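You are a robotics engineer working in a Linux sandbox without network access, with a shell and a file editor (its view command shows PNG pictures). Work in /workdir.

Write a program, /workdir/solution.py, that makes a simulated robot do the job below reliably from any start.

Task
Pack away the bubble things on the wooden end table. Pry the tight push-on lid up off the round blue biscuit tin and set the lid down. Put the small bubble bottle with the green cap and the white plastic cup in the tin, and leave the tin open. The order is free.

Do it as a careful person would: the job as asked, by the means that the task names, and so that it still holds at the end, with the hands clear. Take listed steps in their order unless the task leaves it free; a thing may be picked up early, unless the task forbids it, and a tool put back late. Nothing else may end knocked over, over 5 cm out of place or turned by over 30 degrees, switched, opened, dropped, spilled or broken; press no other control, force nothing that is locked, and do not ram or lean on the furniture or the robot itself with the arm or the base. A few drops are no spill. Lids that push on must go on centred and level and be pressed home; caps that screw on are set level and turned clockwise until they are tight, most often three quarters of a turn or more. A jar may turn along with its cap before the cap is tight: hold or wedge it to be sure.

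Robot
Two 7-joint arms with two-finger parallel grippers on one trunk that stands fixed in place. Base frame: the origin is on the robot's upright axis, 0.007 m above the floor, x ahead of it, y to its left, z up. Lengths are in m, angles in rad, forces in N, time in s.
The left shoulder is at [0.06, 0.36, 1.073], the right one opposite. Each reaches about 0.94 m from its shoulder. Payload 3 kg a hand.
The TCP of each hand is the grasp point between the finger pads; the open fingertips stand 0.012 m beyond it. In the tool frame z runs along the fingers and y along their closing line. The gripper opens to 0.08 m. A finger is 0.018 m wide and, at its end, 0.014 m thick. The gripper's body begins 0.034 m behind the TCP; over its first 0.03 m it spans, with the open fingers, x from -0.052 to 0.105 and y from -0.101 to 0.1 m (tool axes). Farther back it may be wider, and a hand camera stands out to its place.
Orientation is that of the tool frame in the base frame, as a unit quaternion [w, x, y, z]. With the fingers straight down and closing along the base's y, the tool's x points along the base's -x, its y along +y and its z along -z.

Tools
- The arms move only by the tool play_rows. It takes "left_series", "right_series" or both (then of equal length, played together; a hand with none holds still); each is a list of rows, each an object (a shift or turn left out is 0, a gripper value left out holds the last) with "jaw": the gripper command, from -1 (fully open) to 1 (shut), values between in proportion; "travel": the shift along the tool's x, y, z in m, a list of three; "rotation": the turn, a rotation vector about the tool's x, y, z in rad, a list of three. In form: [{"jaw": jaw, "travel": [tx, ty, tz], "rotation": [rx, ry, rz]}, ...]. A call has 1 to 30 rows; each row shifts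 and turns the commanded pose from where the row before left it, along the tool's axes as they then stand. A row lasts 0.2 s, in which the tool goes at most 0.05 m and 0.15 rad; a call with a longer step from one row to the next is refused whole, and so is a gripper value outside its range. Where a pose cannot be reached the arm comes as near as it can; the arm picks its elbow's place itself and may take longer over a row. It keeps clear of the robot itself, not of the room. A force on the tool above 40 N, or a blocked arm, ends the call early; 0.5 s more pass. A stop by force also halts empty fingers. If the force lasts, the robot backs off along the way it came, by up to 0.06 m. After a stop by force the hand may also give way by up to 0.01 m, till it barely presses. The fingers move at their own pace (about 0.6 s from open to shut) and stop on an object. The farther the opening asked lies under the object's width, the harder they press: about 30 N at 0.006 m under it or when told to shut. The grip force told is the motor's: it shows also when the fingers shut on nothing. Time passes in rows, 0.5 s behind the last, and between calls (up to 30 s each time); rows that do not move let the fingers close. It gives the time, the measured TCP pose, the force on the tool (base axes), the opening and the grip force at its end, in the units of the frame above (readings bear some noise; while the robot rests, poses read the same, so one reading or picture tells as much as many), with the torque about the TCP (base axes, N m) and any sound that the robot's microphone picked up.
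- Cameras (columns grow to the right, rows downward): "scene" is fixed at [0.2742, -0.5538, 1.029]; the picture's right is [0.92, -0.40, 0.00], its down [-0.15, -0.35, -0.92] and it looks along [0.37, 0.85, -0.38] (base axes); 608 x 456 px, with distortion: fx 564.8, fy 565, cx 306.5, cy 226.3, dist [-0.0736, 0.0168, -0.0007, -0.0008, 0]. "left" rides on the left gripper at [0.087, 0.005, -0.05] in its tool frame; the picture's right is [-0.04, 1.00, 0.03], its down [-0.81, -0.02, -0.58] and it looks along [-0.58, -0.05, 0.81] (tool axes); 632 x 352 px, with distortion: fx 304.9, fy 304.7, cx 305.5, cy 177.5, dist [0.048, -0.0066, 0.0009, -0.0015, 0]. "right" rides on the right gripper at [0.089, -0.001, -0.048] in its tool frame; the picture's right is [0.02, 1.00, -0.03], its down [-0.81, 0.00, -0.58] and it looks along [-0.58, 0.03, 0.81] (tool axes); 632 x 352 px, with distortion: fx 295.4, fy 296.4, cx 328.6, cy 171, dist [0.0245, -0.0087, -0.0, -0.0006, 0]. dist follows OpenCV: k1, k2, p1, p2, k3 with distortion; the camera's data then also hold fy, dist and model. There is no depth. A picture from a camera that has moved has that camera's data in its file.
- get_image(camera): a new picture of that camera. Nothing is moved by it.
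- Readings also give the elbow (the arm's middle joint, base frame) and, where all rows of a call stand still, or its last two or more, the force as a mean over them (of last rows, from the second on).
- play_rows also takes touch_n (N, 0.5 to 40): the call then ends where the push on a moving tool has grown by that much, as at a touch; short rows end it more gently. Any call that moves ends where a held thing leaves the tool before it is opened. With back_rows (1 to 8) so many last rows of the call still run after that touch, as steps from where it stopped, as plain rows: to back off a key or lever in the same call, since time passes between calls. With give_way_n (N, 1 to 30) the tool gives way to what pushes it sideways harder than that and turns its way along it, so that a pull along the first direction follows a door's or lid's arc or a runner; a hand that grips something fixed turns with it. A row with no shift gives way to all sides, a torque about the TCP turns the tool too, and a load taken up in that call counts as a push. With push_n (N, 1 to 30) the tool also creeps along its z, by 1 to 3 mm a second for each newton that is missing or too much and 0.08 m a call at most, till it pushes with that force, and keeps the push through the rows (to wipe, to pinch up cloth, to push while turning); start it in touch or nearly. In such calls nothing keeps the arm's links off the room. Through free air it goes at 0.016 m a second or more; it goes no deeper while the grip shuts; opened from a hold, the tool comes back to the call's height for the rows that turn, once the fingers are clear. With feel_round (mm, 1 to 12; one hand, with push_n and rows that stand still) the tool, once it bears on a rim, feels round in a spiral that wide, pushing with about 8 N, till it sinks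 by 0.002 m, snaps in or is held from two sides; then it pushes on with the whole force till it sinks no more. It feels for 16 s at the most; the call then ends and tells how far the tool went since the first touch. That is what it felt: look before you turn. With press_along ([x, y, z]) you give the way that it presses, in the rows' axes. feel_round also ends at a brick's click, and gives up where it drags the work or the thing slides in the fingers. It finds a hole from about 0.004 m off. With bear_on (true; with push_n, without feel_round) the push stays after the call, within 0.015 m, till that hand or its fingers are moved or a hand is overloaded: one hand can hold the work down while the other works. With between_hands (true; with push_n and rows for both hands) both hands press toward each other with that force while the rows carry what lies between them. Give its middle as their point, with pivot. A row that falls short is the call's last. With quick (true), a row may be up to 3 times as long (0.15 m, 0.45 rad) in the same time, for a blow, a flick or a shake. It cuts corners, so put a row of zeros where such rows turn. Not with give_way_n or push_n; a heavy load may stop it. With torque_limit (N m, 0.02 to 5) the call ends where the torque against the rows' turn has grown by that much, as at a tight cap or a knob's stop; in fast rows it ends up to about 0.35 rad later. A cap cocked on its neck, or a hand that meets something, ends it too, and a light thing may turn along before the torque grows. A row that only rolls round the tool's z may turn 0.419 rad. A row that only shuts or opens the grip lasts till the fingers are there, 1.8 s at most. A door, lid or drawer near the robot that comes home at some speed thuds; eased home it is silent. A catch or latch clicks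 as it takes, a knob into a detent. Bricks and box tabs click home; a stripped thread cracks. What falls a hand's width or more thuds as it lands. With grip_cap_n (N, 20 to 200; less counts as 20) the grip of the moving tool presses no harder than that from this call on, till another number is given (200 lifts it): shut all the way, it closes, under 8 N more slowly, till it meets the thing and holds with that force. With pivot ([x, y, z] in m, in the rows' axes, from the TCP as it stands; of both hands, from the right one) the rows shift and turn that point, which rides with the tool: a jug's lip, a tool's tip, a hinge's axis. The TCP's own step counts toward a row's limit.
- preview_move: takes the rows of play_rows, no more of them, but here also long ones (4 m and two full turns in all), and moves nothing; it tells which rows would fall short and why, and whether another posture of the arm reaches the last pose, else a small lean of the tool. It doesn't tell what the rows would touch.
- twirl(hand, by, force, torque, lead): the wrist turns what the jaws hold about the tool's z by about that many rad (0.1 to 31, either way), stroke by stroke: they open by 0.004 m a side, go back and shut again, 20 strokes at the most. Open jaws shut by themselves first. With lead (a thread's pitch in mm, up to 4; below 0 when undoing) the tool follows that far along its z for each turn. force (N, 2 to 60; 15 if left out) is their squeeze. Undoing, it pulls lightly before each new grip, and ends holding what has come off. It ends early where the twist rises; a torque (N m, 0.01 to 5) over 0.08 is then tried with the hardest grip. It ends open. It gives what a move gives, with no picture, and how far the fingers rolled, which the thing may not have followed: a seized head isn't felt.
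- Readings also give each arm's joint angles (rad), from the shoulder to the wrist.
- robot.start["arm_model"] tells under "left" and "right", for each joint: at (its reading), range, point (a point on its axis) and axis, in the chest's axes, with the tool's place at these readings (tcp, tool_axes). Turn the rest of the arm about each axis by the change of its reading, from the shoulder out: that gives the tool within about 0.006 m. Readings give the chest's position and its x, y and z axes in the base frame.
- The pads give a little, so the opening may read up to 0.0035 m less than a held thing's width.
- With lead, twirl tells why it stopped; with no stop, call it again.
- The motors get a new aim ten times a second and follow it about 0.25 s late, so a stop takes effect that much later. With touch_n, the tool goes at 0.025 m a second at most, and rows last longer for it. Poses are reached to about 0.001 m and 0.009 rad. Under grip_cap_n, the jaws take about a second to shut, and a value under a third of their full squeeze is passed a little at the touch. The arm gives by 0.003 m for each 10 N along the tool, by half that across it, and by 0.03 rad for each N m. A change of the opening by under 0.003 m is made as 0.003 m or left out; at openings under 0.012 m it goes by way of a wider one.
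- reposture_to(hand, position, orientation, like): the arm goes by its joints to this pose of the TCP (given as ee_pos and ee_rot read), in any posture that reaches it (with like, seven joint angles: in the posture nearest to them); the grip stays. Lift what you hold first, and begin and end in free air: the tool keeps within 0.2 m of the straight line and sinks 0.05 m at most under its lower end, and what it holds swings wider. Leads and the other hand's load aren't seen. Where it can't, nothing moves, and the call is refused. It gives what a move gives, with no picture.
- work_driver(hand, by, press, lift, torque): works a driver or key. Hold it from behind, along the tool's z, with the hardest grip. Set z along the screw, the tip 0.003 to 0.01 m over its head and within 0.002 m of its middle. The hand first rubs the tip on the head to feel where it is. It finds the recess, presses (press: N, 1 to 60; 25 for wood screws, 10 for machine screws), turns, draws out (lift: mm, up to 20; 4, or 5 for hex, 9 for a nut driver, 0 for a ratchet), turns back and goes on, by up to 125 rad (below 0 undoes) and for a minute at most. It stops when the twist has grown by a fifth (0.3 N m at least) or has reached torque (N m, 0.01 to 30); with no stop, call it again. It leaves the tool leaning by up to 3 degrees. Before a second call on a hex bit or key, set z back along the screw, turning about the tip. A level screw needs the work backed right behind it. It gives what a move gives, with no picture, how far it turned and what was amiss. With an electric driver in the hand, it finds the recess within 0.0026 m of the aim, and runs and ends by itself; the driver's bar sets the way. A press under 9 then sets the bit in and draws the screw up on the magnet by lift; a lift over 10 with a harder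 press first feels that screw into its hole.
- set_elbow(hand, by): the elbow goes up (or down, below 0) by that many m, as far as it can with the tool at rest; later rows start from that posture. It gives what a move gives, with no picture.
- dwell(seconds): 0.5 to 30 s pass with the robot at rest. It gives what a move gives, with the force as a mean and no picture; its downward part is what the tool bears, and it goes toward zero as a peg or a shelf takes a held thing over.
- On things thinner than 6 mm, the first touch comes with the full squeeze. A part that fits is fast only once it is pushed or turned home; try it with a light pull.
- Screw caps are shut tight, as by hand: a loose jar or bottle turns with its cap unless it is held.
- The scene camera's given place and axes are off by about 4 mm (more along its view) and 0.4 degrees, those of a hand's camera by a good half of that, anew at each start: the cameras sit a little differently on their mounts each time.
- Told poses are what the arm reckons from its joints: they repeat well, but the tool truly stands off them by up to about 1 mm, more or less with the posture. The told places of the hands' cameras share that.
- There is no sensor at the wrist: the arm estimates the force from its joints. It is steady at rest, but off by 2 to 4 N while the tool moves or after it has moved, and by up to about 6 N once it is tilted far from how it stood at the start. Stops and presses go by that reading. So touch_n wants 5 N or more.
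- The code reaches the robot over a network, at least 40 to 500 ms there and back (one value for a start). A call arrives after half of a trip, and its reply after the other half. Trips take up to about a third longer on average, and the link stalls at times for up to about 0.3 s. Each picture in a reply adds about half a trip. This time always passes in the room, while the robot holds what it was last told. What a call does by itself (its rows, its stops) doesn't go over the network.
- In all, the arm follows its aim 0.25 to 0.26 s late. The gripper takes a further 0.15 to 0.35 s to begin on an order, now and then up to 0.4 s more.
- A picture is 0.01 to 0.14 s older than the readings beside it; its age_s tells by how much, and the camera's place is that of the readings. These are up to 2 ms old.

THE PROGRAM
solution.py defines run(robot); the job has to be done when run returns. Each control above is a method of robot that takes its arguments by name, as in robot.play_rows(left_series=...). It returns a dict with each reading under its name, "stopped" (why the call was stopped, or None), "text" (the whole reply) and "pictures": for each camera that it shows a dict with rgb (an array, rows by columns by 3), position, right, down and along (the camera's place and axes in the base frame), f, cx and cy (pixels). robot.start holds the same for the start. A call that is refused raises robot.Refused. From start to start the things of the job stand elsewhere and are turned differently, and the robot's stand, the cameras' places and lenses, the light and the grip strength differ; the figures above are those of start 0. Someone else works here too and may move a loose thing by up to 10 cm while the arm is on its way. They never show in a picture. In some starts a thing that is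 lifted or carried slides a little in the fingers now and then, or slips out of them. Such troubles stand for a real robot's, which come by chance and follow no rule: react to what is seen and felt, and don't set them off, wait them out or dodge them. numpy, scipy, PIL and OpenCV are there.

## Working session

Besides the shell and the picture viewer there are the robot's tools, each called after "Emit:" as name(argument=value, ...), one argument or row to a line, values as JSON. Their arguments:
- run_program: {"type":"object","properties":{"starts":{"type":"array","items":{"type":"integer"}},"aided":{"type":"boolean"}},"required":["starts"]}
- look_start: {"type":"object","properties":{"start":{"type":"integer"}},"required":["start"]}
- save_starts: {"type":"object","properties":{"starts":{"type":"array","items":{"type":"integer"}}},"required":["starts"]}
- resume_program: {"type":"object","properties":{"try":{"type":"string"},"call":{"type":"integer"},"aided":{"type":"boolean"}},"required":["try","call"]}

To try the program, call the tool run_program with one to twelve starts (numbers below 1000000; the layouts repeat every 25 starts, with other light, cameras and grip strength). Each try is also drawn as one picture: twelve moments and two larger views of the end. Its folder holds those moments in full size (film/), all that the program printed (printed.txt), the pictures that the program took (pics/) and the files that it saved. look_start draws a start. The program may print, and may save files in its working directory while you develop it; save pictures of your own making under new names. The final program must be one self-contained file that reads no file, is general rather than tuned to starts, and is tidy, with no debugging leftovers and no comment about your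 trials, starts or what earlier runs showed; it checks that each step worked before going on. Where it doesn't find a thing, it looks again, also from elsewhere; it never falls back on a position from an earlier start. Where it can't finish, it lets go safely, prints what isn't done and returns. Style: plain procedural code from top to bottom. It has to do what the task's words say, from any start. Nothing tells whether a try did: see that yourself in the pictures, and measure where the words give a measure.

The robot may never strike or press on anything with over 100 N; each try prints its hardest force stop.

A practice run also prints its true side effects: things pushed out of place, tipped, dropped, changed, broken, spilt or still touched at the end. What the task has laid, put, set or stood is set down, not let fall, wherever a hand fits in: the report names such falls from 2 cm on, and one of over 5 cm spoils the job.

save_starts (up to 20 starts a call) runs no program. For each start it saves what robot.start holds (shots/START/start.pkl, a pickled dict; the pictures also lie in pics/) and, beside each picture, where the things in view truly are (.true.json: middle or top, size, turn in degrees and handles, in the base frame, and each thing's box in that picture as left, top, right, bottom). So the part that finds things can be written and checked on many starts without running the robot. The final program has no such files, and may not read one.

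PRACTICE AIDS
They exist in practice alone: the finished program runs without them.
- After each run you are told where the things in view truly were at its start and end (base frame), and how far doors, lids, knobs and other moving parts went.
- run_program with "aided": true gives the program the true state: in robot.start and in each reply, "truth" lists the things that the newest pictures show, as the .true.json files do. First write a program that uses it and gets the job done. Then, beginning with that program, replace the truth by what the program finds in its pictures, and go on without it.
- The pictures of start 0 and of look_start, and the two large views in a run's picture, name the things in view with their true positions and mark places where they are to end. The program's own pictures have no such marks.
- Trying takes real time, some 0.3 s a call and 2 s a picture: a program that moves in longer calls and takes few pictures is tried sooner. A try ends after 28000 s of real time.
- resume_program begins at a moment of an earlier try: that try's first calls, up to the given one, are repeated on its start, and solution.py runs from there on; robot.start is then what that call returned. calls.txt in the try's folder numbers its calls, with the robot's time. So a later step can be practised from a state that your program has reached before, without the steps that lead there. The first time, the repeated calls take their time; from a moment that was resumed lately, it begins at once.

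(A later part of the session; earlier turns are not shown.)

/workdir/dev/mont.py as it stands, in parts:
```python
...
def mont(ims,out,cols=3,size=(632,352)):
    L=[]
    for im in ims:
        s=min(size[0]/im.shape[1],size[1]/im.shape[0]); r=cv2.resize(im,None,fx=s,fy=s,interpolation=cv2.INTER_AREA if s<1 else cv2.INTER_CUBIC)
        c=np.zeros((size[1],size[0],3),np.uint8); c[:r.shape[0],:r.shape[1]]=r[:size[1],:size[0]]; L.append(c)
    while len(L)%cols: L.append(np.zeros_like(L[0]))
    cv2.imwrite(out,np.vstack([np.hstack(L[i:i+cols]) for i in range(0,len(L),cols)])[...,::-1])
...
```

Emit:
run_program(
  starts=[2,6,7,8,10,11,12,13,14,15,16,17],
  aided=true,
)

```text
start 2: the program ran to its end; ended at 80 s after 62 calls; force stops 0; side effects: none; picture: runs/007_start2/film.png
truly, at the start (base frame, m): biscuit tin middle [0.604, 0.137, 0.575], turned -44.0 degrees; bubble bottle middle [0.554, -0.023, 0.6], turned 172.0 degrees; plastic cup middle [0.645, -0.119, 0.578], turned -94.0 degrees; bubble bottle cap middle [0.554, -0.023, 0.66], turned 172.0 degrees; lid middle [0.604, 0.137, 0.62], turned -44.0 degrees
truly, at the end (base frame, m): biscuit tin middle [0.605, 0.138, 0.575], turned -44.0 degrees; bubble bottle middle [0.582, 0.178, 0.604], turned -170.0 degrees; plastic cup middle [0.647, 0.124, 0.582], turned -106.0 degrees; bubble bottle cap middle [0.582, 0.178, 0.664], turned -170.0 degrees; lid middle [0.41, 0.053, 0.549], turned -64.0 degrees
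.float64(-0.33693712298733075), np.float64(0.025), np.float64(0.02))
bubble bottle rel [ 0.0001  0.0002 -0.0582] tilt 0 foot 0.000 w 0.0425 g 22.8 F [-0.5, -0.3, 1.9]
bubble bottle rel [ 0.      0.     -0.0592] tilt 0 foot 0.033 w 0.0425 g 23.1 F [1.6, -0.2, -5.3]
bubble bottle rel [ 0.0003  0.     -0.0582] tilt 0 foot 0.071 w 0.0425 g 22.6 F [-0.2, -0.3, -3.7]
bubble bottle rel [-0.0002  0.     -0.0583] tilt 0 foot 0.110 w 0.0425 g 23.3 F [0.7, -0.4, -3.0]
bubble bottle rel [ 0.0003  0.0007 -0.0584] tilt 0 foot 0.112 w 0.0425 g 23.2 F [0.7, -1.3, -2.5]
bubble bottle rel [ 0.0001  0.0003 -0.059 ] tilt 0 foot 0.022 w 0.0425 g 22.6 F [-0.5, -0.9, -1.6]
bubble bottle rel [-0.0003  0.0008 -0.0582] tilt 0 foot 0.004 w 0.0425 g 22.8 F [0.8, -1.0, -1.3] stopped in row 6 (left hand): the force on the tool changed by as much as was asked; the commanded pose now lies on the row's line, as far along as the tool got
                                                                                                                                                                                                                                                                                                                                                                                                                                                                                                                                                                                                                                                                                                                                                                                                                                                                                                                                                                                                                                                                                                                                                                                                                                                                                                                                                                                                                                                                                                                                          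                  
SUMMARY
t=20.5 lid slid [ 0.0005 -0.0003  0.0035] tilt 0->1 w 0.0204 foot 0.012

start 6: the program ran to its end; ended at 79 s after 61 calls; force stops 0; side effects: none; picture: runs/007_start6/film.png
truly, at the start (base frame, m): biscuit tin middle [0.569, 0.172, 0.572], turned -42.0 degrees; bubble bottle middle [0.789, 0.064, 0.598], turned -165.0 degrees; plastic cup middle [0.5, -0.072, 0.575], turned 80.0 degrees; lid middle [0.569, 0.172, 0.618], turned -42.0 degrees; bubble bottle cap middle [0.789, 0.064, 0.658], turned -165.0 degrees
truly, at the end (base frame, m): biscuit tin middle [0.569, 0.172, 0.572], turned -42.0 degrees; bubble bottle middle [0.548, 0.211, 0.602], turned -160.0 degrees; plastic cup middle [0.611, 0.157, 0.579], turned 105.0 degrees; bubble bottle cap middle [0.548, 0.211, 0.662], turned -160.0 degrees; lid middle [0.588, 0.384, 0.546], turned -20.0 degrees
truly, parts that move: recliner sofa door side release lever turns from 0 (shut) to 35 (open) degrees: -0 at the start, -0 to -0 on the way, -0 at the end
9     ]), np.float64(-0.2972526758392401), np.float64(0.025), np.float64(0.02))
bubble bottle rel [ 0.0008 -0.0008 -0.0588] tilt 0 foot 0.000 w 0.0429 g 25.2 F [1.7, 2.0, 0.5]
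bubble bottle rel [ 0.0004 -0.0001 -0.0586] tilt 0 foot 0.032 w 0.0429 g 25.3 F [1.2, 0.7, -2.7]
bubble bottle rel [ 0.0012 -0.0002 -0.0592] tilt 0 foot 0.071 w 0.0429 g 24.6 F [1.7, -0.5, -1.7]
bubble bottle rel [ 0.0007 -0.0006 -0.0589] tilt 0 foot 0.110 w 0.0429 g 25.4 F [-0.3, 1.5, -2.7]
bubble bottle rel [ 0.0014  0.0004 -0.0589] tilt 1 foot 0.112 w 0.0429 g 24.6 F [1.0, 0.6, -4.0]
bubble bottle rel [ 0.0008 -0.0005 -0.059 ] tilt 1 foot 0.022 w 0.0429 g 24.9 F [0.9, 0.6, -1.5]
bubble bottle rel [ 0.0012 -0.0005 -0.0589] tilt 1 foot 0.004 w 0.0429 g 24.9 F [2.0, 1.5, -2.3] stopped in row 7 (left hand): the force on the tool changed by as much as was asked; the commanded pose now lies on the row's line, as far along as the tool got
                                                                                                                                                                                                                                                                                                                                                                                                                                                                                                                                                                                                                                                                                                                                                                                                                                                                                                                                                                                                                                                                                                                                                                                                                                                                                                                                                                                                                                                                                                                                                            
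SUMMARY
t=14.7 lid slid [0.0011 0.     0.004 ] tilt 0->1 w 0.0202 foot 0.105

start 7: the program ran to its end; ended at 82 s after 63 calls; force stops 0; side effects: none; picture: runs/007_start7/film.png
truly, at the start (base frame, m): biscuit tin middle [0.636, 0.202, 0.568], turned -39.0 degrees; bubble bottle middle [0.803, 0.285, 0.594], turned -102.0 degrees; plastic cup middle [0.729, -0.097, 0.571], turned -160.0 degrees; lid middle [0.636, 0.202, 0.614], turned -39.0 degrees; bubble bottle cap middle [0.803, 0.285, 0.654], turned -102.0 degrees
truly, at the end (base frame, m): biscuit tin middle [0.637, 0.203, 0.568], turned -39.0 degrees; bubble bottle middle [0.681, 0.201, 0.598], turned -110.0 degrees; plastic cup middle [0.602, 0.174, 0.575], turned -136.0 degrees; bubble bottle cap middle [0.681, 0.201, 0.658], turned -110.0 degrees; lid middle [0.45, 0.101, 0.543], turned -58.0 degrees
truly, parts that move: recliner sofa door side release lever turns from 0 (shut) to 35 (open) degrees: -0 at the start, -0 to -0 on the way, -0 at the end
85, 0.653]), np.float64(-0.1006013637463407), array([0.682, 0.203, 0.655]), np.float64(-0.24724709023781807), np.float64(0.025), np.float64(0.02))
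bubble bottle rel [ 0.0001  0.0002 -0.0582] tilt 0 foot 0.000 w 0.0429 g 41.9 F [-1.9, -0.2, 0.2]
bubble bottle rel [-0.0006  0.0003 -0.0582] tilt 0 foot 0.033 w 0.0429 g 41.8 F [-1.1, 0.7, -2.9]
bubble bottle rel [-0.0005 -0.0003 -0.0587] tilt 0 foot 0.073 w 0.0429 g 42.1 F [0.7, 0.5, -2.0]
bubble bottle rel [ 0.     -0.0003 -0.0585] tilt 0 foot 0.110 w 0.0429 g 42.5 F [0.1, 0.6, -1.8]
bubble bottle rel [-0.0012 -0.0004 -0.0585] tilt 1 foot 0.114 w 0.0425 g 41.9 F [-0.5, 1.0, -2.6]
bubble bottle rel [-0.0008 -0.0004 -0.0582] tilt 1 foot 0.022 w 0.0425 g 41.3 F [-1.3, 2.2, -1.8]
bubble bottle rel [-0.0006 -0.0007 -0.0585] tilt 1 foot 0.004 w 0.0425 g 42.2 F [-0.4, 1.4, 0.2] stopped in row 7 (left hand): the force on the tool changed by as much as was asked; the commanded pose now lies on the row's line, as far along as the tool got
                                                                                                                                                                                                                                                                                                                                                                                                                                                                                                                                                                                                                                                                                                                                                                                                                                                                                                                                                                                                                                                                                                                                                                                                                                                                                                                                                                                                                                                                                                                                                            
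SUMMARY

start 8: the program ran to its end; ended at 77 s after 63 calls; force stops 0; side effects: none; picture: runs/007_start8/film.png
truly, at the start (base frame, m): biscuit tin middle [0.58, 0.113, 0.572], turned -45.0 degrees; bubble bottle middle [0.698, 0.016, 0.597], turned 161.0 degrees; plastic cup middle [0.701, -0.119, 0.575], turned 31.0 degrees; lid middle [0.58, 0.113, 0.617], turned -45.0 degrees; bubble bottle cap middle [0.698, 0.016, 0.657], turned 161.0 degrees
truly, at the end (base frame, m): biscuit tin middle [0.579, 0.113, 0.572], turned -45.0 degrees; bubble bottle middle [0.534, 0.113, 0.601], turned 155.0 degrees; plastic cup middle [0.614, 0.142, 0.579], turned 33.0 degrees; bubble bottle cap middle [0.534, 0.113, 0.661], turned 155.0 degrees; lid middle [0.61, 0.323, 0.546], turned -24.0 degrees
0.656]), np.float64(-0.4859625651783579), array([0.534, 0.113, 0.658]), np.float64(-0.4803824482751471), np.float64(0.025), np.float64(0.02))
bubble bottle rel [-0.0002 -0.0003 -0.0582] tilt 0 foot 0.000 w 0.0423 g 21.0 F [-2.0, 1.0, -1.2]
bubble bottle rel [-0.0005 -0.0006 -0.0587] tilt 0 foot 0.033 w 0.0423 g 20.8 F [-0.5, 1.2, -4.1]
bubble bottle rel [-0.0006 -0.0009 -0.0588] tilt 0 foot 0.071 w 0.0423 g 21.4 F [-0.6, 1.6, -3.2]
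bubble bottle rel [-0.0007 -0.0001 -0.0584] tilt 0 foot 0.111 w 0.0423 g 20.8 F [-0.9, -0.6, -3.2]
bubble bottle rel [ 0.0001 -0.0004 -0.0585] tilt 0 foot 0.113 w 0.0423 g 21.1 F [-1.1, -0.1, -3.4]
bubble bottle rel [-0.0001 -0.0004 -0.0585] tilt 0 foot 0.022 w 0.0423 g 21.3 F [-1.8, 0.1, -3.0]
bubble bottle rel [-0.001  -0.0004 -0.0581] tilt 0 foot 0.004 w 0.0423 g 21.4 F [-1.2, 0.9, -0.9] stopped in row 7 (left hand): the force on the tool changed by as much as was asked; the commanded pose now lies on the row's line, as far along as the tool got
                                                                                                                                                                                                                                                                                                                                                                                                                                                                                                                                                                                                                                                                                                                                                                                                                                                                                                                                                                                                                                                                                                                                                                                                                                                                                                                                                                                                                                                                                                                                                            
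SUMMARY

start 10: the program ran to its end; ended at 73 s after 61 calls; force stops 0; side effects: bubble bottle/cap was dropped, not set down; picture: runs/007_start10/film.png
truly, at the start (base frame, m): biscuit tin middle [0.635, 0.137, 0.566], turned -50.0 degrees; bubble bottle middle [0.719, -0.007, 0.592], turned 86.0 degrees; plastic cup middle [0.669, -0.154, 0.569], turned 29.0 degrees; bubble bottle cap middle [0.719, -0.007, 0.652], turned 86.0 degrees; lid middle [0.635, 0.137, 0.612], turned -50.0 degrees
truly, at the end (base frame, m): biscuit tin middle [0.635, 0.137, 0.566], turned -50.0 degrees; bubble bottle middle [0.683, -0.098, 0.551], turned 154.0 degrees; plastic cup middle [0.601, 0.108, 0.573], turned 51.0 degrees
-0.0005 -0.0584] tilt 0 foot 0.000 w 0.043 g 27.9 F [-1.4, -0.5, 0.8]
bubble bottle rel [ 0.0002  0.     -0.058 ] tilt 0 foot 0.033 w 0.043 g 28.2 F [-0.8, 0.4, -2.3]
bubble bottle rel [ 0.0003 -0.0006 -0.0589] tilt 0 foot 0.072 w 0.043 g 28.1 F [-1.0, -0.1, -2.4]
   go [ 0.719 -0.007  0.761] err 0.0009 stopped in row 2 (left hand): the held thing left the tool; the commanded pose is now the measured one []
bubble bottle rel [-0.0368 -0.0907 -0.2091] tilt 89 foot -0.009 w 0.032 g 0.0 F [-0.3, -0.4, 0.0]
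LOST
biscuit tin [0.635, 0.137, 0.566] 0 0.0
bubble bottle [0.683, -0.098, 0.551] 89 -0.009
plastic cup [0.601, 0.108, 0.573] 0 0.004
bubble bottle cap [0.66, -0.153, 0.552] 89 0.001
lid [0.685, 0.344, 0.541] 0 0.0
end table [0.672, 0.103, 0.259] 0 -0.53
                                                                                                                                                                                                                                                                                                                                                                                                                                                                                                                                                                                                                                                                                                                                                                                                                                                                                                                                                                                                                                                                                                                                                                                                                                                                                                                                                                                                                                                                                                                                                            
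SUMMARY
t=65.1 bubble bottle slid [ 0.009  -0.0972  0.1501] tilt 0->89 w 0.032 foot -0.009 stopped in row 2 (left hand): the held thing left the tool; 
t=66.9 bubble bottle slid [-0.0679 -0.1215  0.0138] tilt 89->89 w 0.0 foot -0.009

start 11: the program ran to its end; ended at 70 s after 63 calls; force stops 0; side effects: none; picture: runs/007_start11/film.png
truly, at the start (base frame, m): biscuit tin middle [0.657, 0.139, 0.575], turned -46.0 degrees; bubble bottle middle [0.778, 0.021, 0.6], turned 29.0 degrees; plastic cup middle [0.668, -0.115, 0.577], turned -164.0 degrees; lid middle [0.657, 0.139, 0.62], turned -46.0 degrees; bubble bottle cap middle [0.778, 0.021, 0.66], turned 29.0 degrees
truly, at the end (base frame, m): biscuit tin middle [0.657, 0.14, 0.575], turned -46.0 degrees; bubble bottle middle [0.702, 0.141, 0.604], turned 35.0 degrees; plastic cup middle [0.623, 0.113, 0.581], turned -146.0 degrees; bubble bottle cap middle [0.702, 0.141, 0.664], turned 35.0 degrees; lid middle [0.46, 0.062, 0.549], turned -63.0 degrees
np.float64(-0.3301380557465708), np.float64(0.025), np.float64(0.02))
bubble bottle rel [-0.0005  0.0015 -0.0585] tilt 0 foot 0.000 w 0.0423 g 37.3 F [-0.6, -1.5, 3.3]
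bubble bottle rel [-0.0006  0.0014 -0.0578] tilt 0 foot 0.034 w 0.0423 g 38.3 F [-0.4, -1.3, 0.1]
bubble bottle rel [-0.0007  0.0014 -0.0581] tilt 0 foot 0.072 w 0.0423 g 37.8 F [-0.9, -0.5, -0.4]
bubble bottle rel [ 0.0001  0.0012 -0.0585] tilt 0 foot 0.111 w 0.0423 g 37.8 F [0.7, -1.6, -0.3]
bubble bottle rel [-0.0007  0.0011 -0.0583] tilt 0 foot 0.113 w 0.0423 g 38.5 F [0.1, -1.3, 0.4]
bubble bottle rel [-0.001   0.0009 -0.0583] tilt 0 foot 0.022 w 0.0423 g 38.1 F [-0.8, -0.6, 1.4]
bubble bottle rel [-0.0002  0.0014 -0.0585] tilt 0 foot 0.004 w 0.0423 g 37.8 F [-0.6, -1.3, -0.1] stopped in row 8 (left hand): the force on the tool changed by as much as was asked; the commanded pose now lies on the row's line, as far along as the tool got
                                                                                                                                                                                                                                                                                                                                                                                                                                                                                                                                                                                                                                                                                                                                                                                                                                                                                                                                                                                                                                                                                                                                                                                                                                                                                                                                                                                                                                                                                                                                                            
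SUMMARY
t=14.4 lid slid [-0.0001 -0.001   0.0049] tilt 0->0 w 0.0199 foot 0.106

start 12: the program ran to its end; ended at 77 s after 61 calls; force stops 0; side effects: none; picture: runs/007_start12/film.png
truly, at the start (base frame, m): biscuit tin middle [0.572, 0.193, 0.575], turned -40.0 degrees; bubble bottle middle [0.728, 0.149, 0.6], turned 56.0 degrees; plastic cup middle [0.706, 0.004, 0.578], turned -11.0 degrees; lid middle [0.572, 0.193, 0.62], turned -40.0 degrees; bubble bottle cap middle [0.728, 0.149, 0.66], turned 56.0 degrees
truly, at the end (base frame, m): biscuit tin middle [0.572, 0.194, 0.575], turned -40.0 degrees; bubble bottle middle [0.551, 0.233, 0.604], turned 60.0 degrees; plastic cup middle [0.614, 0.179, 0.582], turned -50.0 degrees; bubble bottle cap middle [0.551, 0.233, 0.664], turned 60.0 degrees; lid middle [0.383, 0.096, 0.549], turned -62.0 degrees
truly, parts that move: recliner sofa door side release lever turns from 0 (shut) to 35 (open) degrees: -0 at the start, -0 to -0 on the way, -0 at the end
np.float64(-0.305950514906664), array([0.5495    , 0.23297114, 0.661     ]), np.float64(-0.2539065648483423), np.float64(0.025), np.float64(0.02))
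bubble bottle rel [-0.0001 -0.0003 -0.0583] tilt 0 foot 0.000 w 0.0422 g 31.1 F [-0.6, -1.0, -1.0]
bubble bottle rel [ 0.0003  0.     -0.0582] tilt 0 foot 0.034 w 0.0422 g 31.2 F [0.2, -1.3, -3.1]
bubble bottle rel [-0.0003 -0.0002 -0.0573] tilt 0 foot 0.073 w 0.0422 g 30.6 F [-1.5, 1.5, -2.5]
bubble bottle rel [-0.0002  0.0003 -0.0577] tilt 0 foot 0.112 w 0.0422 g 31.0 F [0.5, 1.8, -3.3]
bubble bottle rel [ 0.0006  0.     -0.0575] tilt 0 foot 0.112 w 0.0422 g 31.2 F [0.1, 1.2, -2.2]
bubble bottle rel [-0.0002  0.0002 -0.0579] tilt 0 foot 0.023 w 0.0422 g 31.3 F [0.9, 1.6, -2.8]
bubble bottle rel [ 0.0002  0.0004 -0.0576] tilt 0 foot 0.005 w 0.0422 g 30.3 F [0.2, 1.0, -2.1] stopped in row 7 (left hand): the force on the tool changed by as much as was asked; the commanded pose now lies on the row's line, as far along as the tool got
                                                                                                                                                                                                                                                                                                                                                                                                                                                                                                                                                                                                                                                                                                                                                                                                                                                                                                                                                                                                                                                                                                                                                                                                                                                                                                                                                                                                                                                                                                                                                            
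SUMMARY

start 13: the program ran to its end; ended at 72 s after 61 calls; force stops 0; side effects: none; picture: runs/007_start13/film.png
truly, at the start (base frame, m): biscuit tin middle [0.627, 0.215, 0.567], turned -40.0 degrees; bubble bottle middle [0.724, 0.034, 0.592], turned 111.0 degrees; plastic cup middle [0.588, -0.023, 0.569], turned -77.0 degrees; bubble bottle cap middle [0.724, 0.034, 0.652], turned 111.0 degrees; lid middle [0.627, 0.215, 0.612], turned -40.0 degrees
truly, at the end (base frame, m): biscuit tin middle [0.627, 0.215, 0.567], turned -40.0 degrees; bubble bottle middle [0.593, 0.244, 0.596], turned 125.0 degrees; plastic cup middle [0.671, 0.218, 0.573], turned -47.0 degrees; bubble bottle cap middle [0.593, 0.244, 0.656], turned 125.0 degrees; lid middle [0.639, 0.428, 0.541], turned -18.0 degrees
0.02))
bubble bottle rel [ 0.0006 -0.0004 -0.0591] tilt 0 foot 0.000 w 0.0428 g 30.0 F [0.5, 0.2, 0.3]
bubble bottle rel [ 0.001   0.0001 -0.0588] tilt 0 foot 0.033 w 0.0428 g 30.4 F [0.7, -0.8, -1.2]
bubble bottle rel [ 0.0003  0.     -0.059 ] tilt 0 foot 0.071 w 0.0428 g 30.1 F [-0.1, 0.2, -1.9]
bubble bottle rel [ 0.      0.     -0.0583] tilt 0 foot 0.111 w 0.0428 g 29.8 F [0.9, -0.4, -3.0]
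bubble bottle rel [ 0.0004 -0.0002 -0.0588] tilt 0 foot 0.114 w 0.0428 g 29.7 F [1.4, -0.2, -2.6]
bubble bottle rel [ 0.0011 -0.0004 -0.0589] tilt 0 foot 0.021 w 0.0428 g 30.1 F [1.4, 0.1, -1.6]
bubble bottle rel [ 0.0009 -0.0001 -0.0591] tilt 0 foot 0.004 w 0.0428 g 30.3 F [1.6, 0.2, -0.2] stopped in row 7 (left hand): the force on the tool changed by as much as was asked; the commanded pose now lies on the row's line, as far along as the tool got
                                                                                                                                                                                                                                                                                                                                                                                                                                                                                                                                                                                                                                                                                                                                                                                                                                                                                                                                                                                                                                                                                                                                                                                                                                                                                                                                                                                                                                                                                                                                                            
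SUMMARY
t=43.3 plastic cup slid [-0.0004  0.001  -0.0039] tilt 0->2 w 0.0609 foot 0.005 stopped in row 8 (left hand): the force on the tool changed

start 14: the program ran to its end; ended at 81 s after 63 calls; force stops 0; side effects: none; picture: runs/007_start14/film.png
truly, at the start (base frame, m): biscuit tin middle [0.58, 0.113, 0.572], turned -45.0 degrees; bubble bottle middle [0.808, 0.071, 0.598], turned 18.0 degrees; plastic cup middle [0.593, -0.108, 0.575], turned 74.0 degrees; lid middle [0.58, 0.113, 0.618], turned -45.0 degrees; bubble bottle cap middle [0.808, 0.071, 0.658], turned 18.0 degrees
truly, at the end (base frame, m): biscuit tin middle [0.58, 0.112, 0.572], turned -45.0 degrees; bubble bottle middle [0.533, 0.112, 0.602], turned 12.0 degrees; plastic cup middle [0.615, 0.141, 0.579], turned 92.0 degrees; bubble bottle cap middle [0.533, 0.112, 0.662], turned 12.0 degrees; lid middle [0.611, 0.324, 0.547], turned -26.0 degrees
truly, parts that move: recliner sofa door side release lever turns from 0 (shut) to 35 (open) degrees: -0 at the start, -0 to -0 on the way, -0 at the end
0.657]), np.float64(-0.36869590265804975), array([0.535, 0.112, 0.659]), np.float64(-0.48117502927019384), np.float64(0.025), np.float64(0.02))
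bubble bottle rel [-0.001  -0.0001 -0.059 ] tilt 0 foot 0.000 w 0.0429 g 28.5 F [-0.5, -0.1, 0.1]
bubble bottle rel [-0.001   0.0007 -0.0589] tilt 0 foot 0.032 w 0.0429 g 27.8 F [0.1, -2.2, -4.8]
bubble bottle rel [-0.0016  0.0001 -0.059 ] tilt 0 foot 0.072 w 0.0429 g 28.2 F [1.2, 0.6, -4.8]
bubble bottle rel [-0.0009  0.0007 -0.0587] tilt 0 foot 0.110 w 0.0429 g 28.1 F [-0.5, -0.5, -3.2]
bubble bottle rel [-0.0015  0.0005 -0.0588] tilt 0 foot 0.112 w 0.0429 g 27.6 F [0.9, -1.2, -2.9]
bubble bottle rel [-0.0013  0.0005 -0.0589] tilt 0 foot 0.022 w 0.0429 g 27.7 F [-0.1, -0.7, -2.2]
bubble bottle rel [-0.0015 -0.0001 -0.059 ] tilt 0 foot 0.004 w 0.0429 g 27.1 F [0.5, 0.2, -1.0] stopped in row 6 (left hand): the force on the tool changed by as much as was asked; the commanded pose now lies on the row's line, as far along as the tool got
                                                                                                                                                                                                                                                                                                                                                                                                                                                                                                                                                                                                                                                                                                                                                                                                                                                                                                                                                                                                                                                                                                                                                                                                                                                                                                                                                                                                                                                                                                                                                            
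SUMMARY

start 15: the program ran to its end; ended at 72 s after 62 calls; force stops 0; side effects: none; picture: runs/007_start15/film.png
truly, at the start (base frame, m): biscuit tin middle [0.599, 0.102, 0.567], turned -47.0 degrees; bubble bottle middle [0.748, -0.113, 0.593], turned -21.0 degrees; plastic cup middle [0.598, -0.122, 0.57], turned 61.0 degrees; bubble bottle cap middle [0.748, -0.113, 0.653], turned -21.0 degrees; lid middle [0.599, 0.102, 0.613], turned -47.0 degrees
truly, at the end (base frame, m): biscuit tin middle [0.599, 0.102, 0.567], turned -47.0 degrees; bubble bottle middle [0.554, 0.103, 0.597], turned 2.0 degrees; plastic cup middle [0.634, 0.131, 0.574], turned 78.0 degrees; bubble bottle cap middle [0.554, 0.103, 0.657], turned 2.0 degrees
48, -0.113,  0.652]), np.float64(0.34468032981411856), array([0.554, 0.102, 0.654]), np.float64(0.7519378529477981), np.float64(0.025), np.float64(0.02))
bubble bottle rel [ 0.0003 -0.0001 -0.0589] tilt 0 foot 0.000 w 0.043 g 31.0 F [1.2, 0.2, 1.1]
bubble bottle rel [ 0.0001  0.0001 -0.0592] tilt 0 foot 0.033 w 0.043 g 31.0 F [0.6, 1.7, -2.5]
bubble bottle rel [-0.0004 -0.0002 -0.0586] tilt 0 foot 0.071 w 0.043 g 31.0 F [-2.1, 1.6, -4.2]
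bubble bottle rel [ 0.0004  0.0005 -0.0594] tilt 0 foot 0.110 w 0.043 g 30.9 F [-1.1, 1.4, -3.4]
bubble bottle rel [ 0.      0.0003 -0.0595] tilt 1 foot 0.113 w 0.043 g 30.7 F [0.0, 1.5, -2.2]
bubble bottle rel [-0.0001  0.0004 -0.0587] tilt 1 foot 0.021 w 0.043 g 31.4 F [-1.2, 1.0, -0.8]
bubble bottle rel [ 0.0004  0.0002 -0.059 ] tilt 1 foot 0.004 w 0.043 g 30.9 F [-1.1, 2.2, -0.2] stopped in row 7 (right hand): the force on the tool changed by as much as was asked; the commanded pose now lies on the row's line, as far along as the tool got
                                                                                                                                                                                                                                                                                                                                                                                                                                                                                                                                                                                                                                                                                                                                                                                                                                                                                                                                                                                                                                                                                                                                                                                                                                                                                                                                                                                                                                                                                                                                                            
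SUMMARY

start 16: the program ran to its end; ended at 78 s after 68 calls; force stops 0; side effects: none; picture: runs/007_start16/film.png
truly, at the start (base frame, m): biscuit tin middle [0.65, 0.186, 0.567], turned -39.0 degrees; bubble bottle middle [0.584, -0.04, 0.593], turned 95.0 degrees; plastic cup middle [0.706, -0.125, 0.57], turned -69.0 degrees; bubble bottle cap middle [0.584, -0.04, 0.653], turned 95.0 degrees; lid middle [0.65, 0.186, 0.613], turned -39.0 degrees
truly, at the end (base frame, m): biscuit tin middle [0.65, 0.186, 0.567], turned -39.0 degrees; bubble bottle middle [0.696, 0.186, 0.597], turned 116.0 degrees; plastic cup middle [0.616, 0.159, 0.574], turned -50.0 degrees; bubble bottle cap middle [0.696, 0.186, 0.657], turned 116.0 degrees; lid middle [0.659, 0.398, 0.542], turned -19.0 degrees
0753952), array([0.695, 0.186, 0.654]), np.float64(-0.26745092962089423), np.float64(0.025), np.float64(0.02))
bubble bottle rel [ 0.0002 -0.0001 -0.0582] tilt 0 foot 0.000 w 0.0424 g 21.0 F [-0.2, 1.4, -1.5]
bubble bottle rel [ 0.0006 -0.0004 -0.0582] tilt 0 foot 0.033 w 0.0424 g 20.9 F [1.0, 0.8, -5.6]
bubble bottle rel [ 0.001  -0.0002 -0.058 ] tilt 0 foot 0.074 w 0.0424 g 21.2 F [0.3, 0.9, -3.2]
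bubble bottle rel [ 0.0008 -0.0009 -0.0588] tilt 0 foot 0.110 w 0.0424 g 21.2 F [0.4, 1.2, -4.0]
bubble bottle rel [ 0.0003 -0.0006 -0.058 ] tilt 0 foot 0.113 w 0.0424 g 21.3 F [-0.4, 1.2, -3.0]
bubble bottle rel [ 0.0003 -0.0006 -0.0581] tilt 0 foot 0.022 w 0.0424 g 20.9 F [2.0, 0.5, -4.5]
bubble bottle rel [ 0.0007 -0.0003 -0.0582] tilt 0 foot 0.004 w 0.0424 g 21.3 F [0.7, 0.4, -3.2] stopped in row 7 (left hand): the force on the tool changed by as much as was asked; the commanded pose now lies on the row's line, as far along as the tool got
                                                                                                                                                                                                                                                                                                                                                                                                                                                                                                                                                                                                                                                                                                                                                                                                                                                                                                                                                                                                                                                                                                                                                                                                                                                                                                                                                                                                                                                                                                                                                            
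SUMMARY
MOVED above plastic cup [0.019 0.046]

start 17: the program ran to its end; ended at 68 s after 61 calls; force stops 0; side effects: none; picture: runs/007_start17/film.png
truly, at the start (base frame, m): biscuit tin middle [0.616, 0.222, 0.57], turned -40.0 degrees; bubble bottle middle [0.788, 0.178, 0.595], turned 44.0 degrees; plastic cup middle [0.733, -0.027, 0.572], turned -131.0 degrees; lid middle [0.616, 0.222, 0.615], turned -40.0 degrees; bubble bottle cap middle [0.788, 0.178, 0.655], turned 44.0 degrees; end table middle [0.658, 0.195, 0.262], turned -33.0 degrees
truly, at the end (base frame, m): biscuit tin middle [0.616, 0.222, 0.57], turned -40.0 degrees; bubble bottle middle [0.583, 0.251, 0.599], turned 45.0 degrees; plastic cup middle [0.661, 0.222, 0.576], turned -114.0 degrees; bubble bottle cap middle [0.583, 0.251, 0.659], turned 45.0 degrees; lid middle [0.629, 0.434, 0.544], turned -18.0 degrees
truly, parts that move: recliner sofa door side release lever turns from 0 (shut) to 35 (open) degrees: -0 at the start, -0 to -0 on the way, -0 at the end
0.24497866312686414), array([0.581528  , 0.25092544, 0.656     ]), np.float64(-0.20617240223492994), np.float64(0.025), np.float64(0.02))
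bubble bottle rel [ 0.     -0.0003 -0.0578] tilt 0 foot 0.000 w 0.0425 g 28.6 F [-2.9, -1.2, -0.7]
bubble bottle rel [-0.0004 -0.0005 -0.0579] tilt 0 foot 0.035 w 0.0425 g 27.5 F [-1.9, -1.5, -3.6]
bubble bottle rel [ 0.0002  0.     -0.0574] tilt 0 foot 0.073 w 0.0425 g 27.9 F [-1.8, -0.4, -1.2]
bubble bottle rel [ 0.0004  0.0001 -0.0571] tilt 0 foot 0.110 w 0.0425 g 28.4 F [-0.8, -1.5, -4.8]
bubble bottle rel [ 0.0006 -0.0004 -0.0576] tilt 0 foot 0.114 w 0.0425 g 28.2 F [-1.7, -1.8, -3.1]
bubble bottle rel [ 0.0004  0.0002 -0.0573] tilt 0 foot 0.023 w 0.0425 g 27.8 F [-1.8, -1.9, -3.3]
bubble bottle rel [ 0.0006  0.     -0.0581] tilt 0 foot 0.004 w 0.0425 g 27.7 F [-2.1, 0.0, -3.7] stopped in row 7 (left hand): the force on the tool changed by as much as was asked; the commanded pose now lies on the row's line, as far along as the tool got
                                                                                                                                                                                                                                                                                                                                                                                                                                                                                                                                                                                                                                                                                                                                                                                                                                                                                                                                                                                                                                                                                                                                                                                                                                                                                                                                                                                                                                                                                                                                                            
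SUMMARY
```

```bash
cd /workdir; cat > dev/data.py <<'E'
import pickle,glob,json,numpy as np,cv2
def load(pattern):
    out={}
    for f in sorted(glob.glob(f'/workdir/runs/{pattern}/shots.pkl')):
        sh=pickle.load(open(f,'rb'))
        for s in sh: s['T']={t['name']:t for t in (s.get('truth') or [])}
        out[f.split('/')[-2]]=sh
    return out
def start(i):
    s=pickle.load(open(f'/workdir/shots/{i}/start.pkl','rb')); T={}
    for c in s['pictures']:
        for t in json.load(open(f'/workdir/shots/{i}/pics/000_{c}.true.json'))['things']: T[t['name']]=t
    return s,T
def proj(pic,P):
    A=np.array([pic['right'],pic['down'],pic['along']]); q=(np.asarray(P,float)-pic['position'])@A.T
    K=np.array([[pic['f'],0,pic['cx']],[0,pic['fy'],pic['cy']],[0,0,1]])
    return cv2.projectPoints(q.reshape(-1,3),np.zeros(3),np.zeros(3),K,np.array(pic['dist']))[0][:,0]
E
cat > dev/prof.py <<'E'
import sys; sys.path.insert(0,'/workdir/dev')
from data import *; from mont import mont
print({(c,p['model']) for i in range(25) for c,p in start(i)[0]['pictures'].items()}, sorted({round(p['f']) for i in range(25) for c,p in start(i)[0]['pictures'].items()}))
D=load('007*'); ims=[]
prof={'plastic cup':[(0,.024),(.09,.0335)],'bubble bottle':[(0.002,.028),(.102,.028),(.116,.0212),(.14,.0212)]}
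for k in ['007_start7','007_start13','007_start15']:
    for s in [s for s in D[k] if s['tag']=='above'][:2]:
        im=cv2.resize(s['pic']['rgb'],None,fx=2,fy=2,interpolation=cv2.INTER_CUBIC)
        for n,pr in prof.items():
            if n not in s['T']: continue
            t=s['T'][n]
            for h,r in pr:
                a=np.linspace(0,6.283,50); P=np.c_[t['centre'][0]+r*np.cos(a),t['centre'][1]+r*np.sin(a),0*a+t['foot_top_z'][0]+h]
                for u in proj(s['pic'],P):
                    if abs(u).max()<2000: cv2.circle(im,(int(2*u[0]+.5),int(2*u[1]+.5)),2,(255,0,0),-1)
        ims.append(im[:,330:930])
mont(ims,'dev/z.png',6,(300,352)); mont(ims,'dev/z.png',3,(500,586))
E
python3 dev/prof.py
```

```text
{('left', 'radial'), ('right', 'radial'), ('scene', 'radial')} [282, 286, 287, 290, 294, 295, 297, 300, 302, 303, 305, 306, 308, 311, 312, 317, 318, 320, 321, 325, 328, 330, 332, 333, 336, 339, 342, 343, 344, 346, 348, 350, 352, 354, 355, 359, 364, 367, 502, 547, 562, 564, 565, 566, 571, 572, 577, 580, 583, 587, 589, 595, 600, 606]
```

View /workdir/dev/z.png

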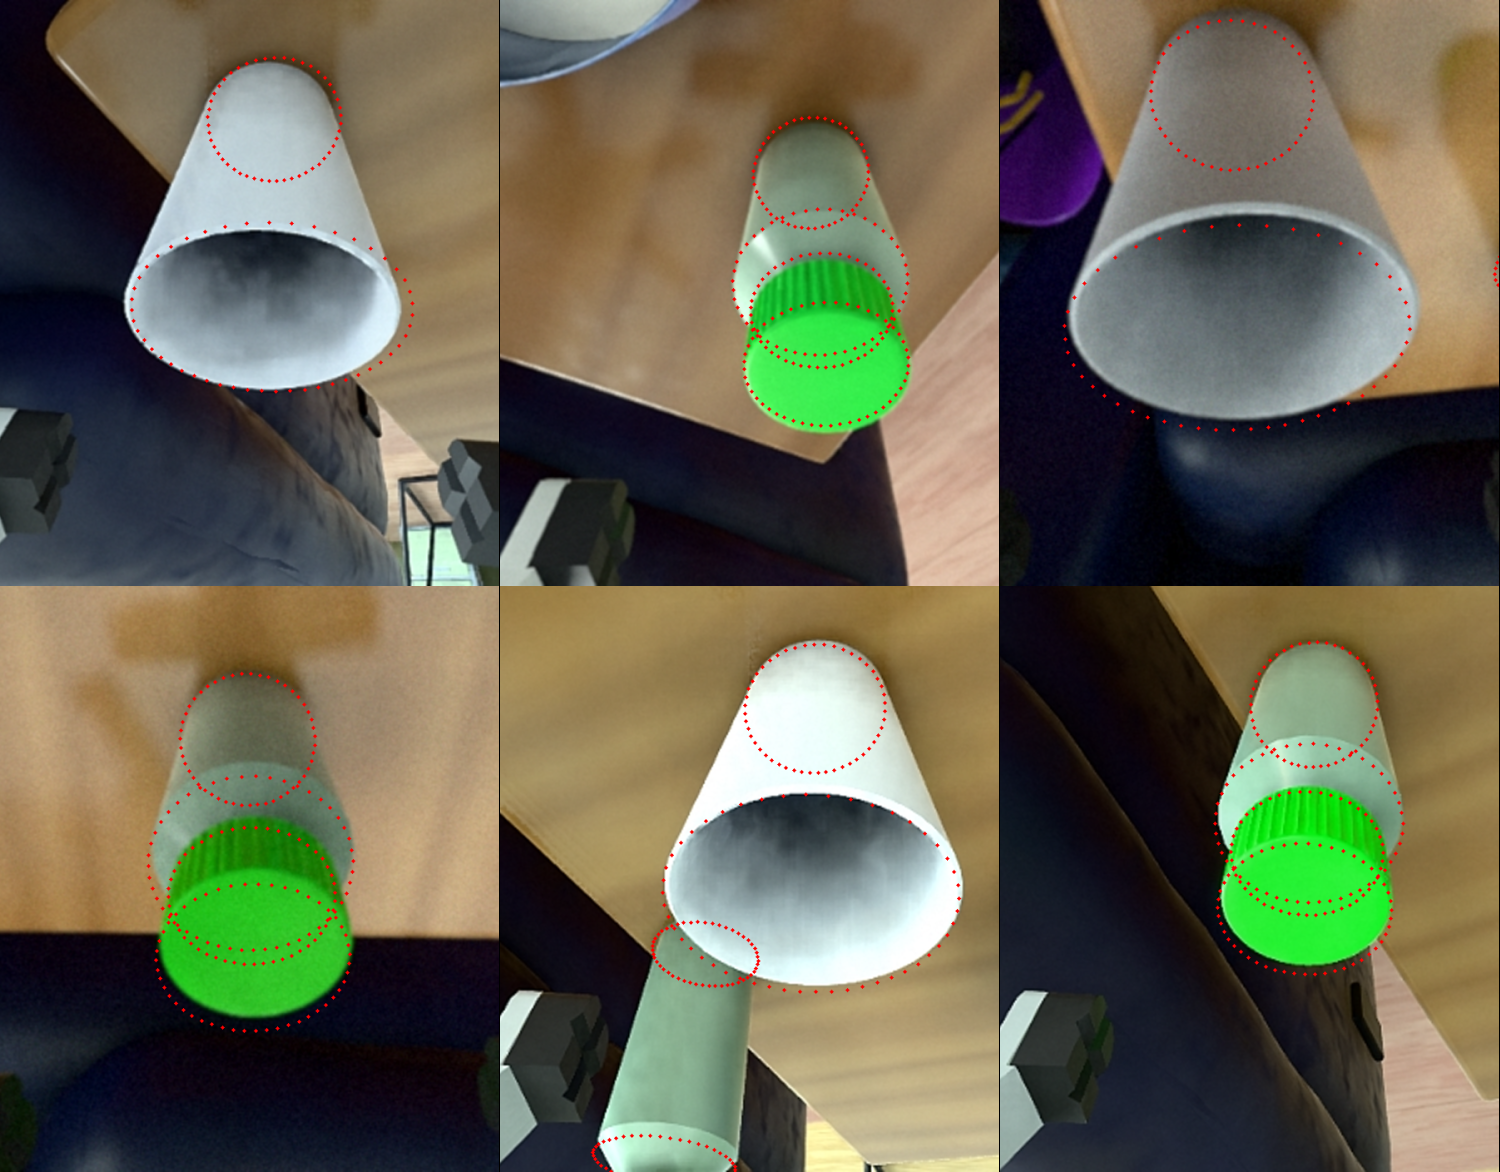

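```bash
cd /workdir; cat > dev/col.py <<'E'
import sys; sys.path.insert(0,'/workdir/dev')
from data import *
items=[]
for i in range(25):
    s,T=start(i)
    for c,p in s['pictures'].items(): items.append((p,T,'start',c))
for k,sh in load('00[567]*').items():
    for s in sh:
        if s['tag'] in('over','park','high','above','over2'): items.append((s['pic'],s['T'],s['tag'],s['cam']))
S={}
for p,T,tag,cam in items:
    L=np.log(cv2.GaussianBlur(p['rgb'].astype(np.float32),(0,0),1)+12)
    def add(n,P):
        u=np.round(proj(p,P)).astype(int); ok=(u[:,0]>=0)&(u[:,1]>=0)&(u[:,0]<L.shape[1])&(u[:,1]<L.shape[0])&((P-p['position'])@p['along']>0.5*np.linalg.norm(P-p['position'],axis=1))
        if ok.sum()>len(P)/2:
            v=np.median(L[u[ok,1],u[ok,0]],0); S.setdefault(n+('_s' if cam=='scene' else '_h'),[]).append([v.mean(),v[0]-v[2],v[1]-(v[0]+v[2])/2,v[1]-v[0]])
    def wall(n,key,r,h0,h1):
        if key not in T: return
        t=T[key]; d=p['position'][:2]-t['centre'][:2]; a0=np.arctan2(d[1],d[0]); a,h=[x.ravel() for x in np.meshgrid(a0+np.linspace(-.7,.7,7),np.linspace(h0,h1,4))]
        add(n,np.c_[t['centre'][0]+r*np.cos(a),t['centre'][1]+r*np.sin(a),t['foot_top_z'][0]+h])
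    def disc(n,key,r,h):
        if key not in T: return
        t=T[key]; a=np.linspace(0,6.28,24); add(n,np.c_[t['centre'][0]+r*np.cos(a),t['centre'][1]+r*np.sin(a),0*a+t['foot_top_z'][0]+h])
    wall('cup','plastic cup',.028,.02,.07); wall('body','bubble bottle',.028,.02,.09); disc('cap','bubble bottle',.01,.135); disc('lid','lid',.06,.017); wall('tin','biscuit tin',.098,.02,.06); disc('table','biscuit tin',.16,0)
np.set_printoptions(precision=2,suppress=True,linewidth=200)
for n,v in sorted(S.items()):
    q=np.percentile(v,[1,10,50,90,99],axis=0); print(f'{n:8}',len(v),'lum',q[:,0],'R-B',q[:,1],'G',q[:,2],'G-R',q[:,3])
E
python3 dev/col.py
```

```text
body_h   180 lum [4.12 4.34 4.68 5.1  5.24] R-B [-0.43 -0.15  0.03  0.19  0.48] G [0.03 0.1  0.15 0.19 0.24] G-R [-0.12  0.03  0.14  0.23  0.34]
body_s   80 lum [4.15 4.49 4.76 5.06 5.23] R-B [-0.54 -0.16 -0.03  0.09  0.13] G [-0.18  0.08  0.14  0.2   0.22] G-R [-0.08  0.08  0.16  0.22  0.25]
cap_h    157 lum [4.1  4.35 4.72 5.02 5.24] R-B [-0.51 -0.39 -0.17  0.13  0.2 ] G [0.05 0.6  1.01 1.51 1.85] G-R [0.06 0.64 1.1  1.62 2.  ]
cap_s    81 lum [3.95 4.03 4.51 5.04 5.36] R-B [-0.82 -0.66 -0.24  0.1   0.46] G [0.31 0.72 1.35 1.7  1.87] G-R [0.32 0.77 1.3  1.9  2.13]
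cup_h    154 lum [4.37 4.62 5.02 5.45 5.56] R-B [-0.31 -0.11  0.02  0.1   0.3 ] G [-0.08 -0.04  0.01  0.06  0.71] G-R [-0.16 -0.07  0.    0.08  0.77]
cup_s    81 lum [4.17 4.31 5.01 5.29 5.35] R-B [-1.49 -0.77 -0.03  0.09  0.16] G [-0.12 -0.07  0.01  0.06  0.74] G-R [-0.17 -0.06  0.01  0.49  1.09]
lid_h    103 lum [4.4  4.51 4.78 4.93 5.01] R-B [-1.02 -0.95 -0.76 -0.63 -0.56] G [-0.16 -0.11 -0.05  0.03  0.09] G-R [0.2  0.23 0.33 0.5  0.58]
lid_s    59 lum [4.02 4.31 4.72 4.92 5.36] R-B [-1.22 -1.04 -0.74 -0.54 -0.05] G [-0.13 -0.11 -0.05  0.05  0.16] G-R [-0.1   0.2   0.32  0.49  0.74]
table_h  127 lum [4.47 4.57 4.89 5.07 5.19] R-B [-0.72  0.13  0.38  0.6   0.72] G [-0.2  -0.1   0.    0.11  0.19] G-R [-0.38 -0.29 -0.18 -0.07  0.37]
table_s  81 lum [4.32 4.41 4.78 5.03 5.09] R-B [-0.18  0.19  0.43  0.62  0.7 ] G [-0.14 -0.07  0.02  0.1   0.18] G-R [-0.34 -0.29 -0.2  -0.06  0.23]
tin_h    143 lum [3.84 4.05 4.33 4.64 4.85] R-B [-1.39 -1.13 -0.76 -0.43 -0.24] G [-0.32 -0.25 -0.14  0.08  0.27] G-R [-0.08 -0.01  0.2   0.64  0.89]
tin_s    81 lum [3.82 3.96 4.19 4.46 4.56] R-B [-1.72 -1.44 -1.26 -0.51 -0.31] G [-0.14 -0.05  0.02  0.2   0.4 ] G-R [0.11 0.23 0.62 0.91 1.24]
```

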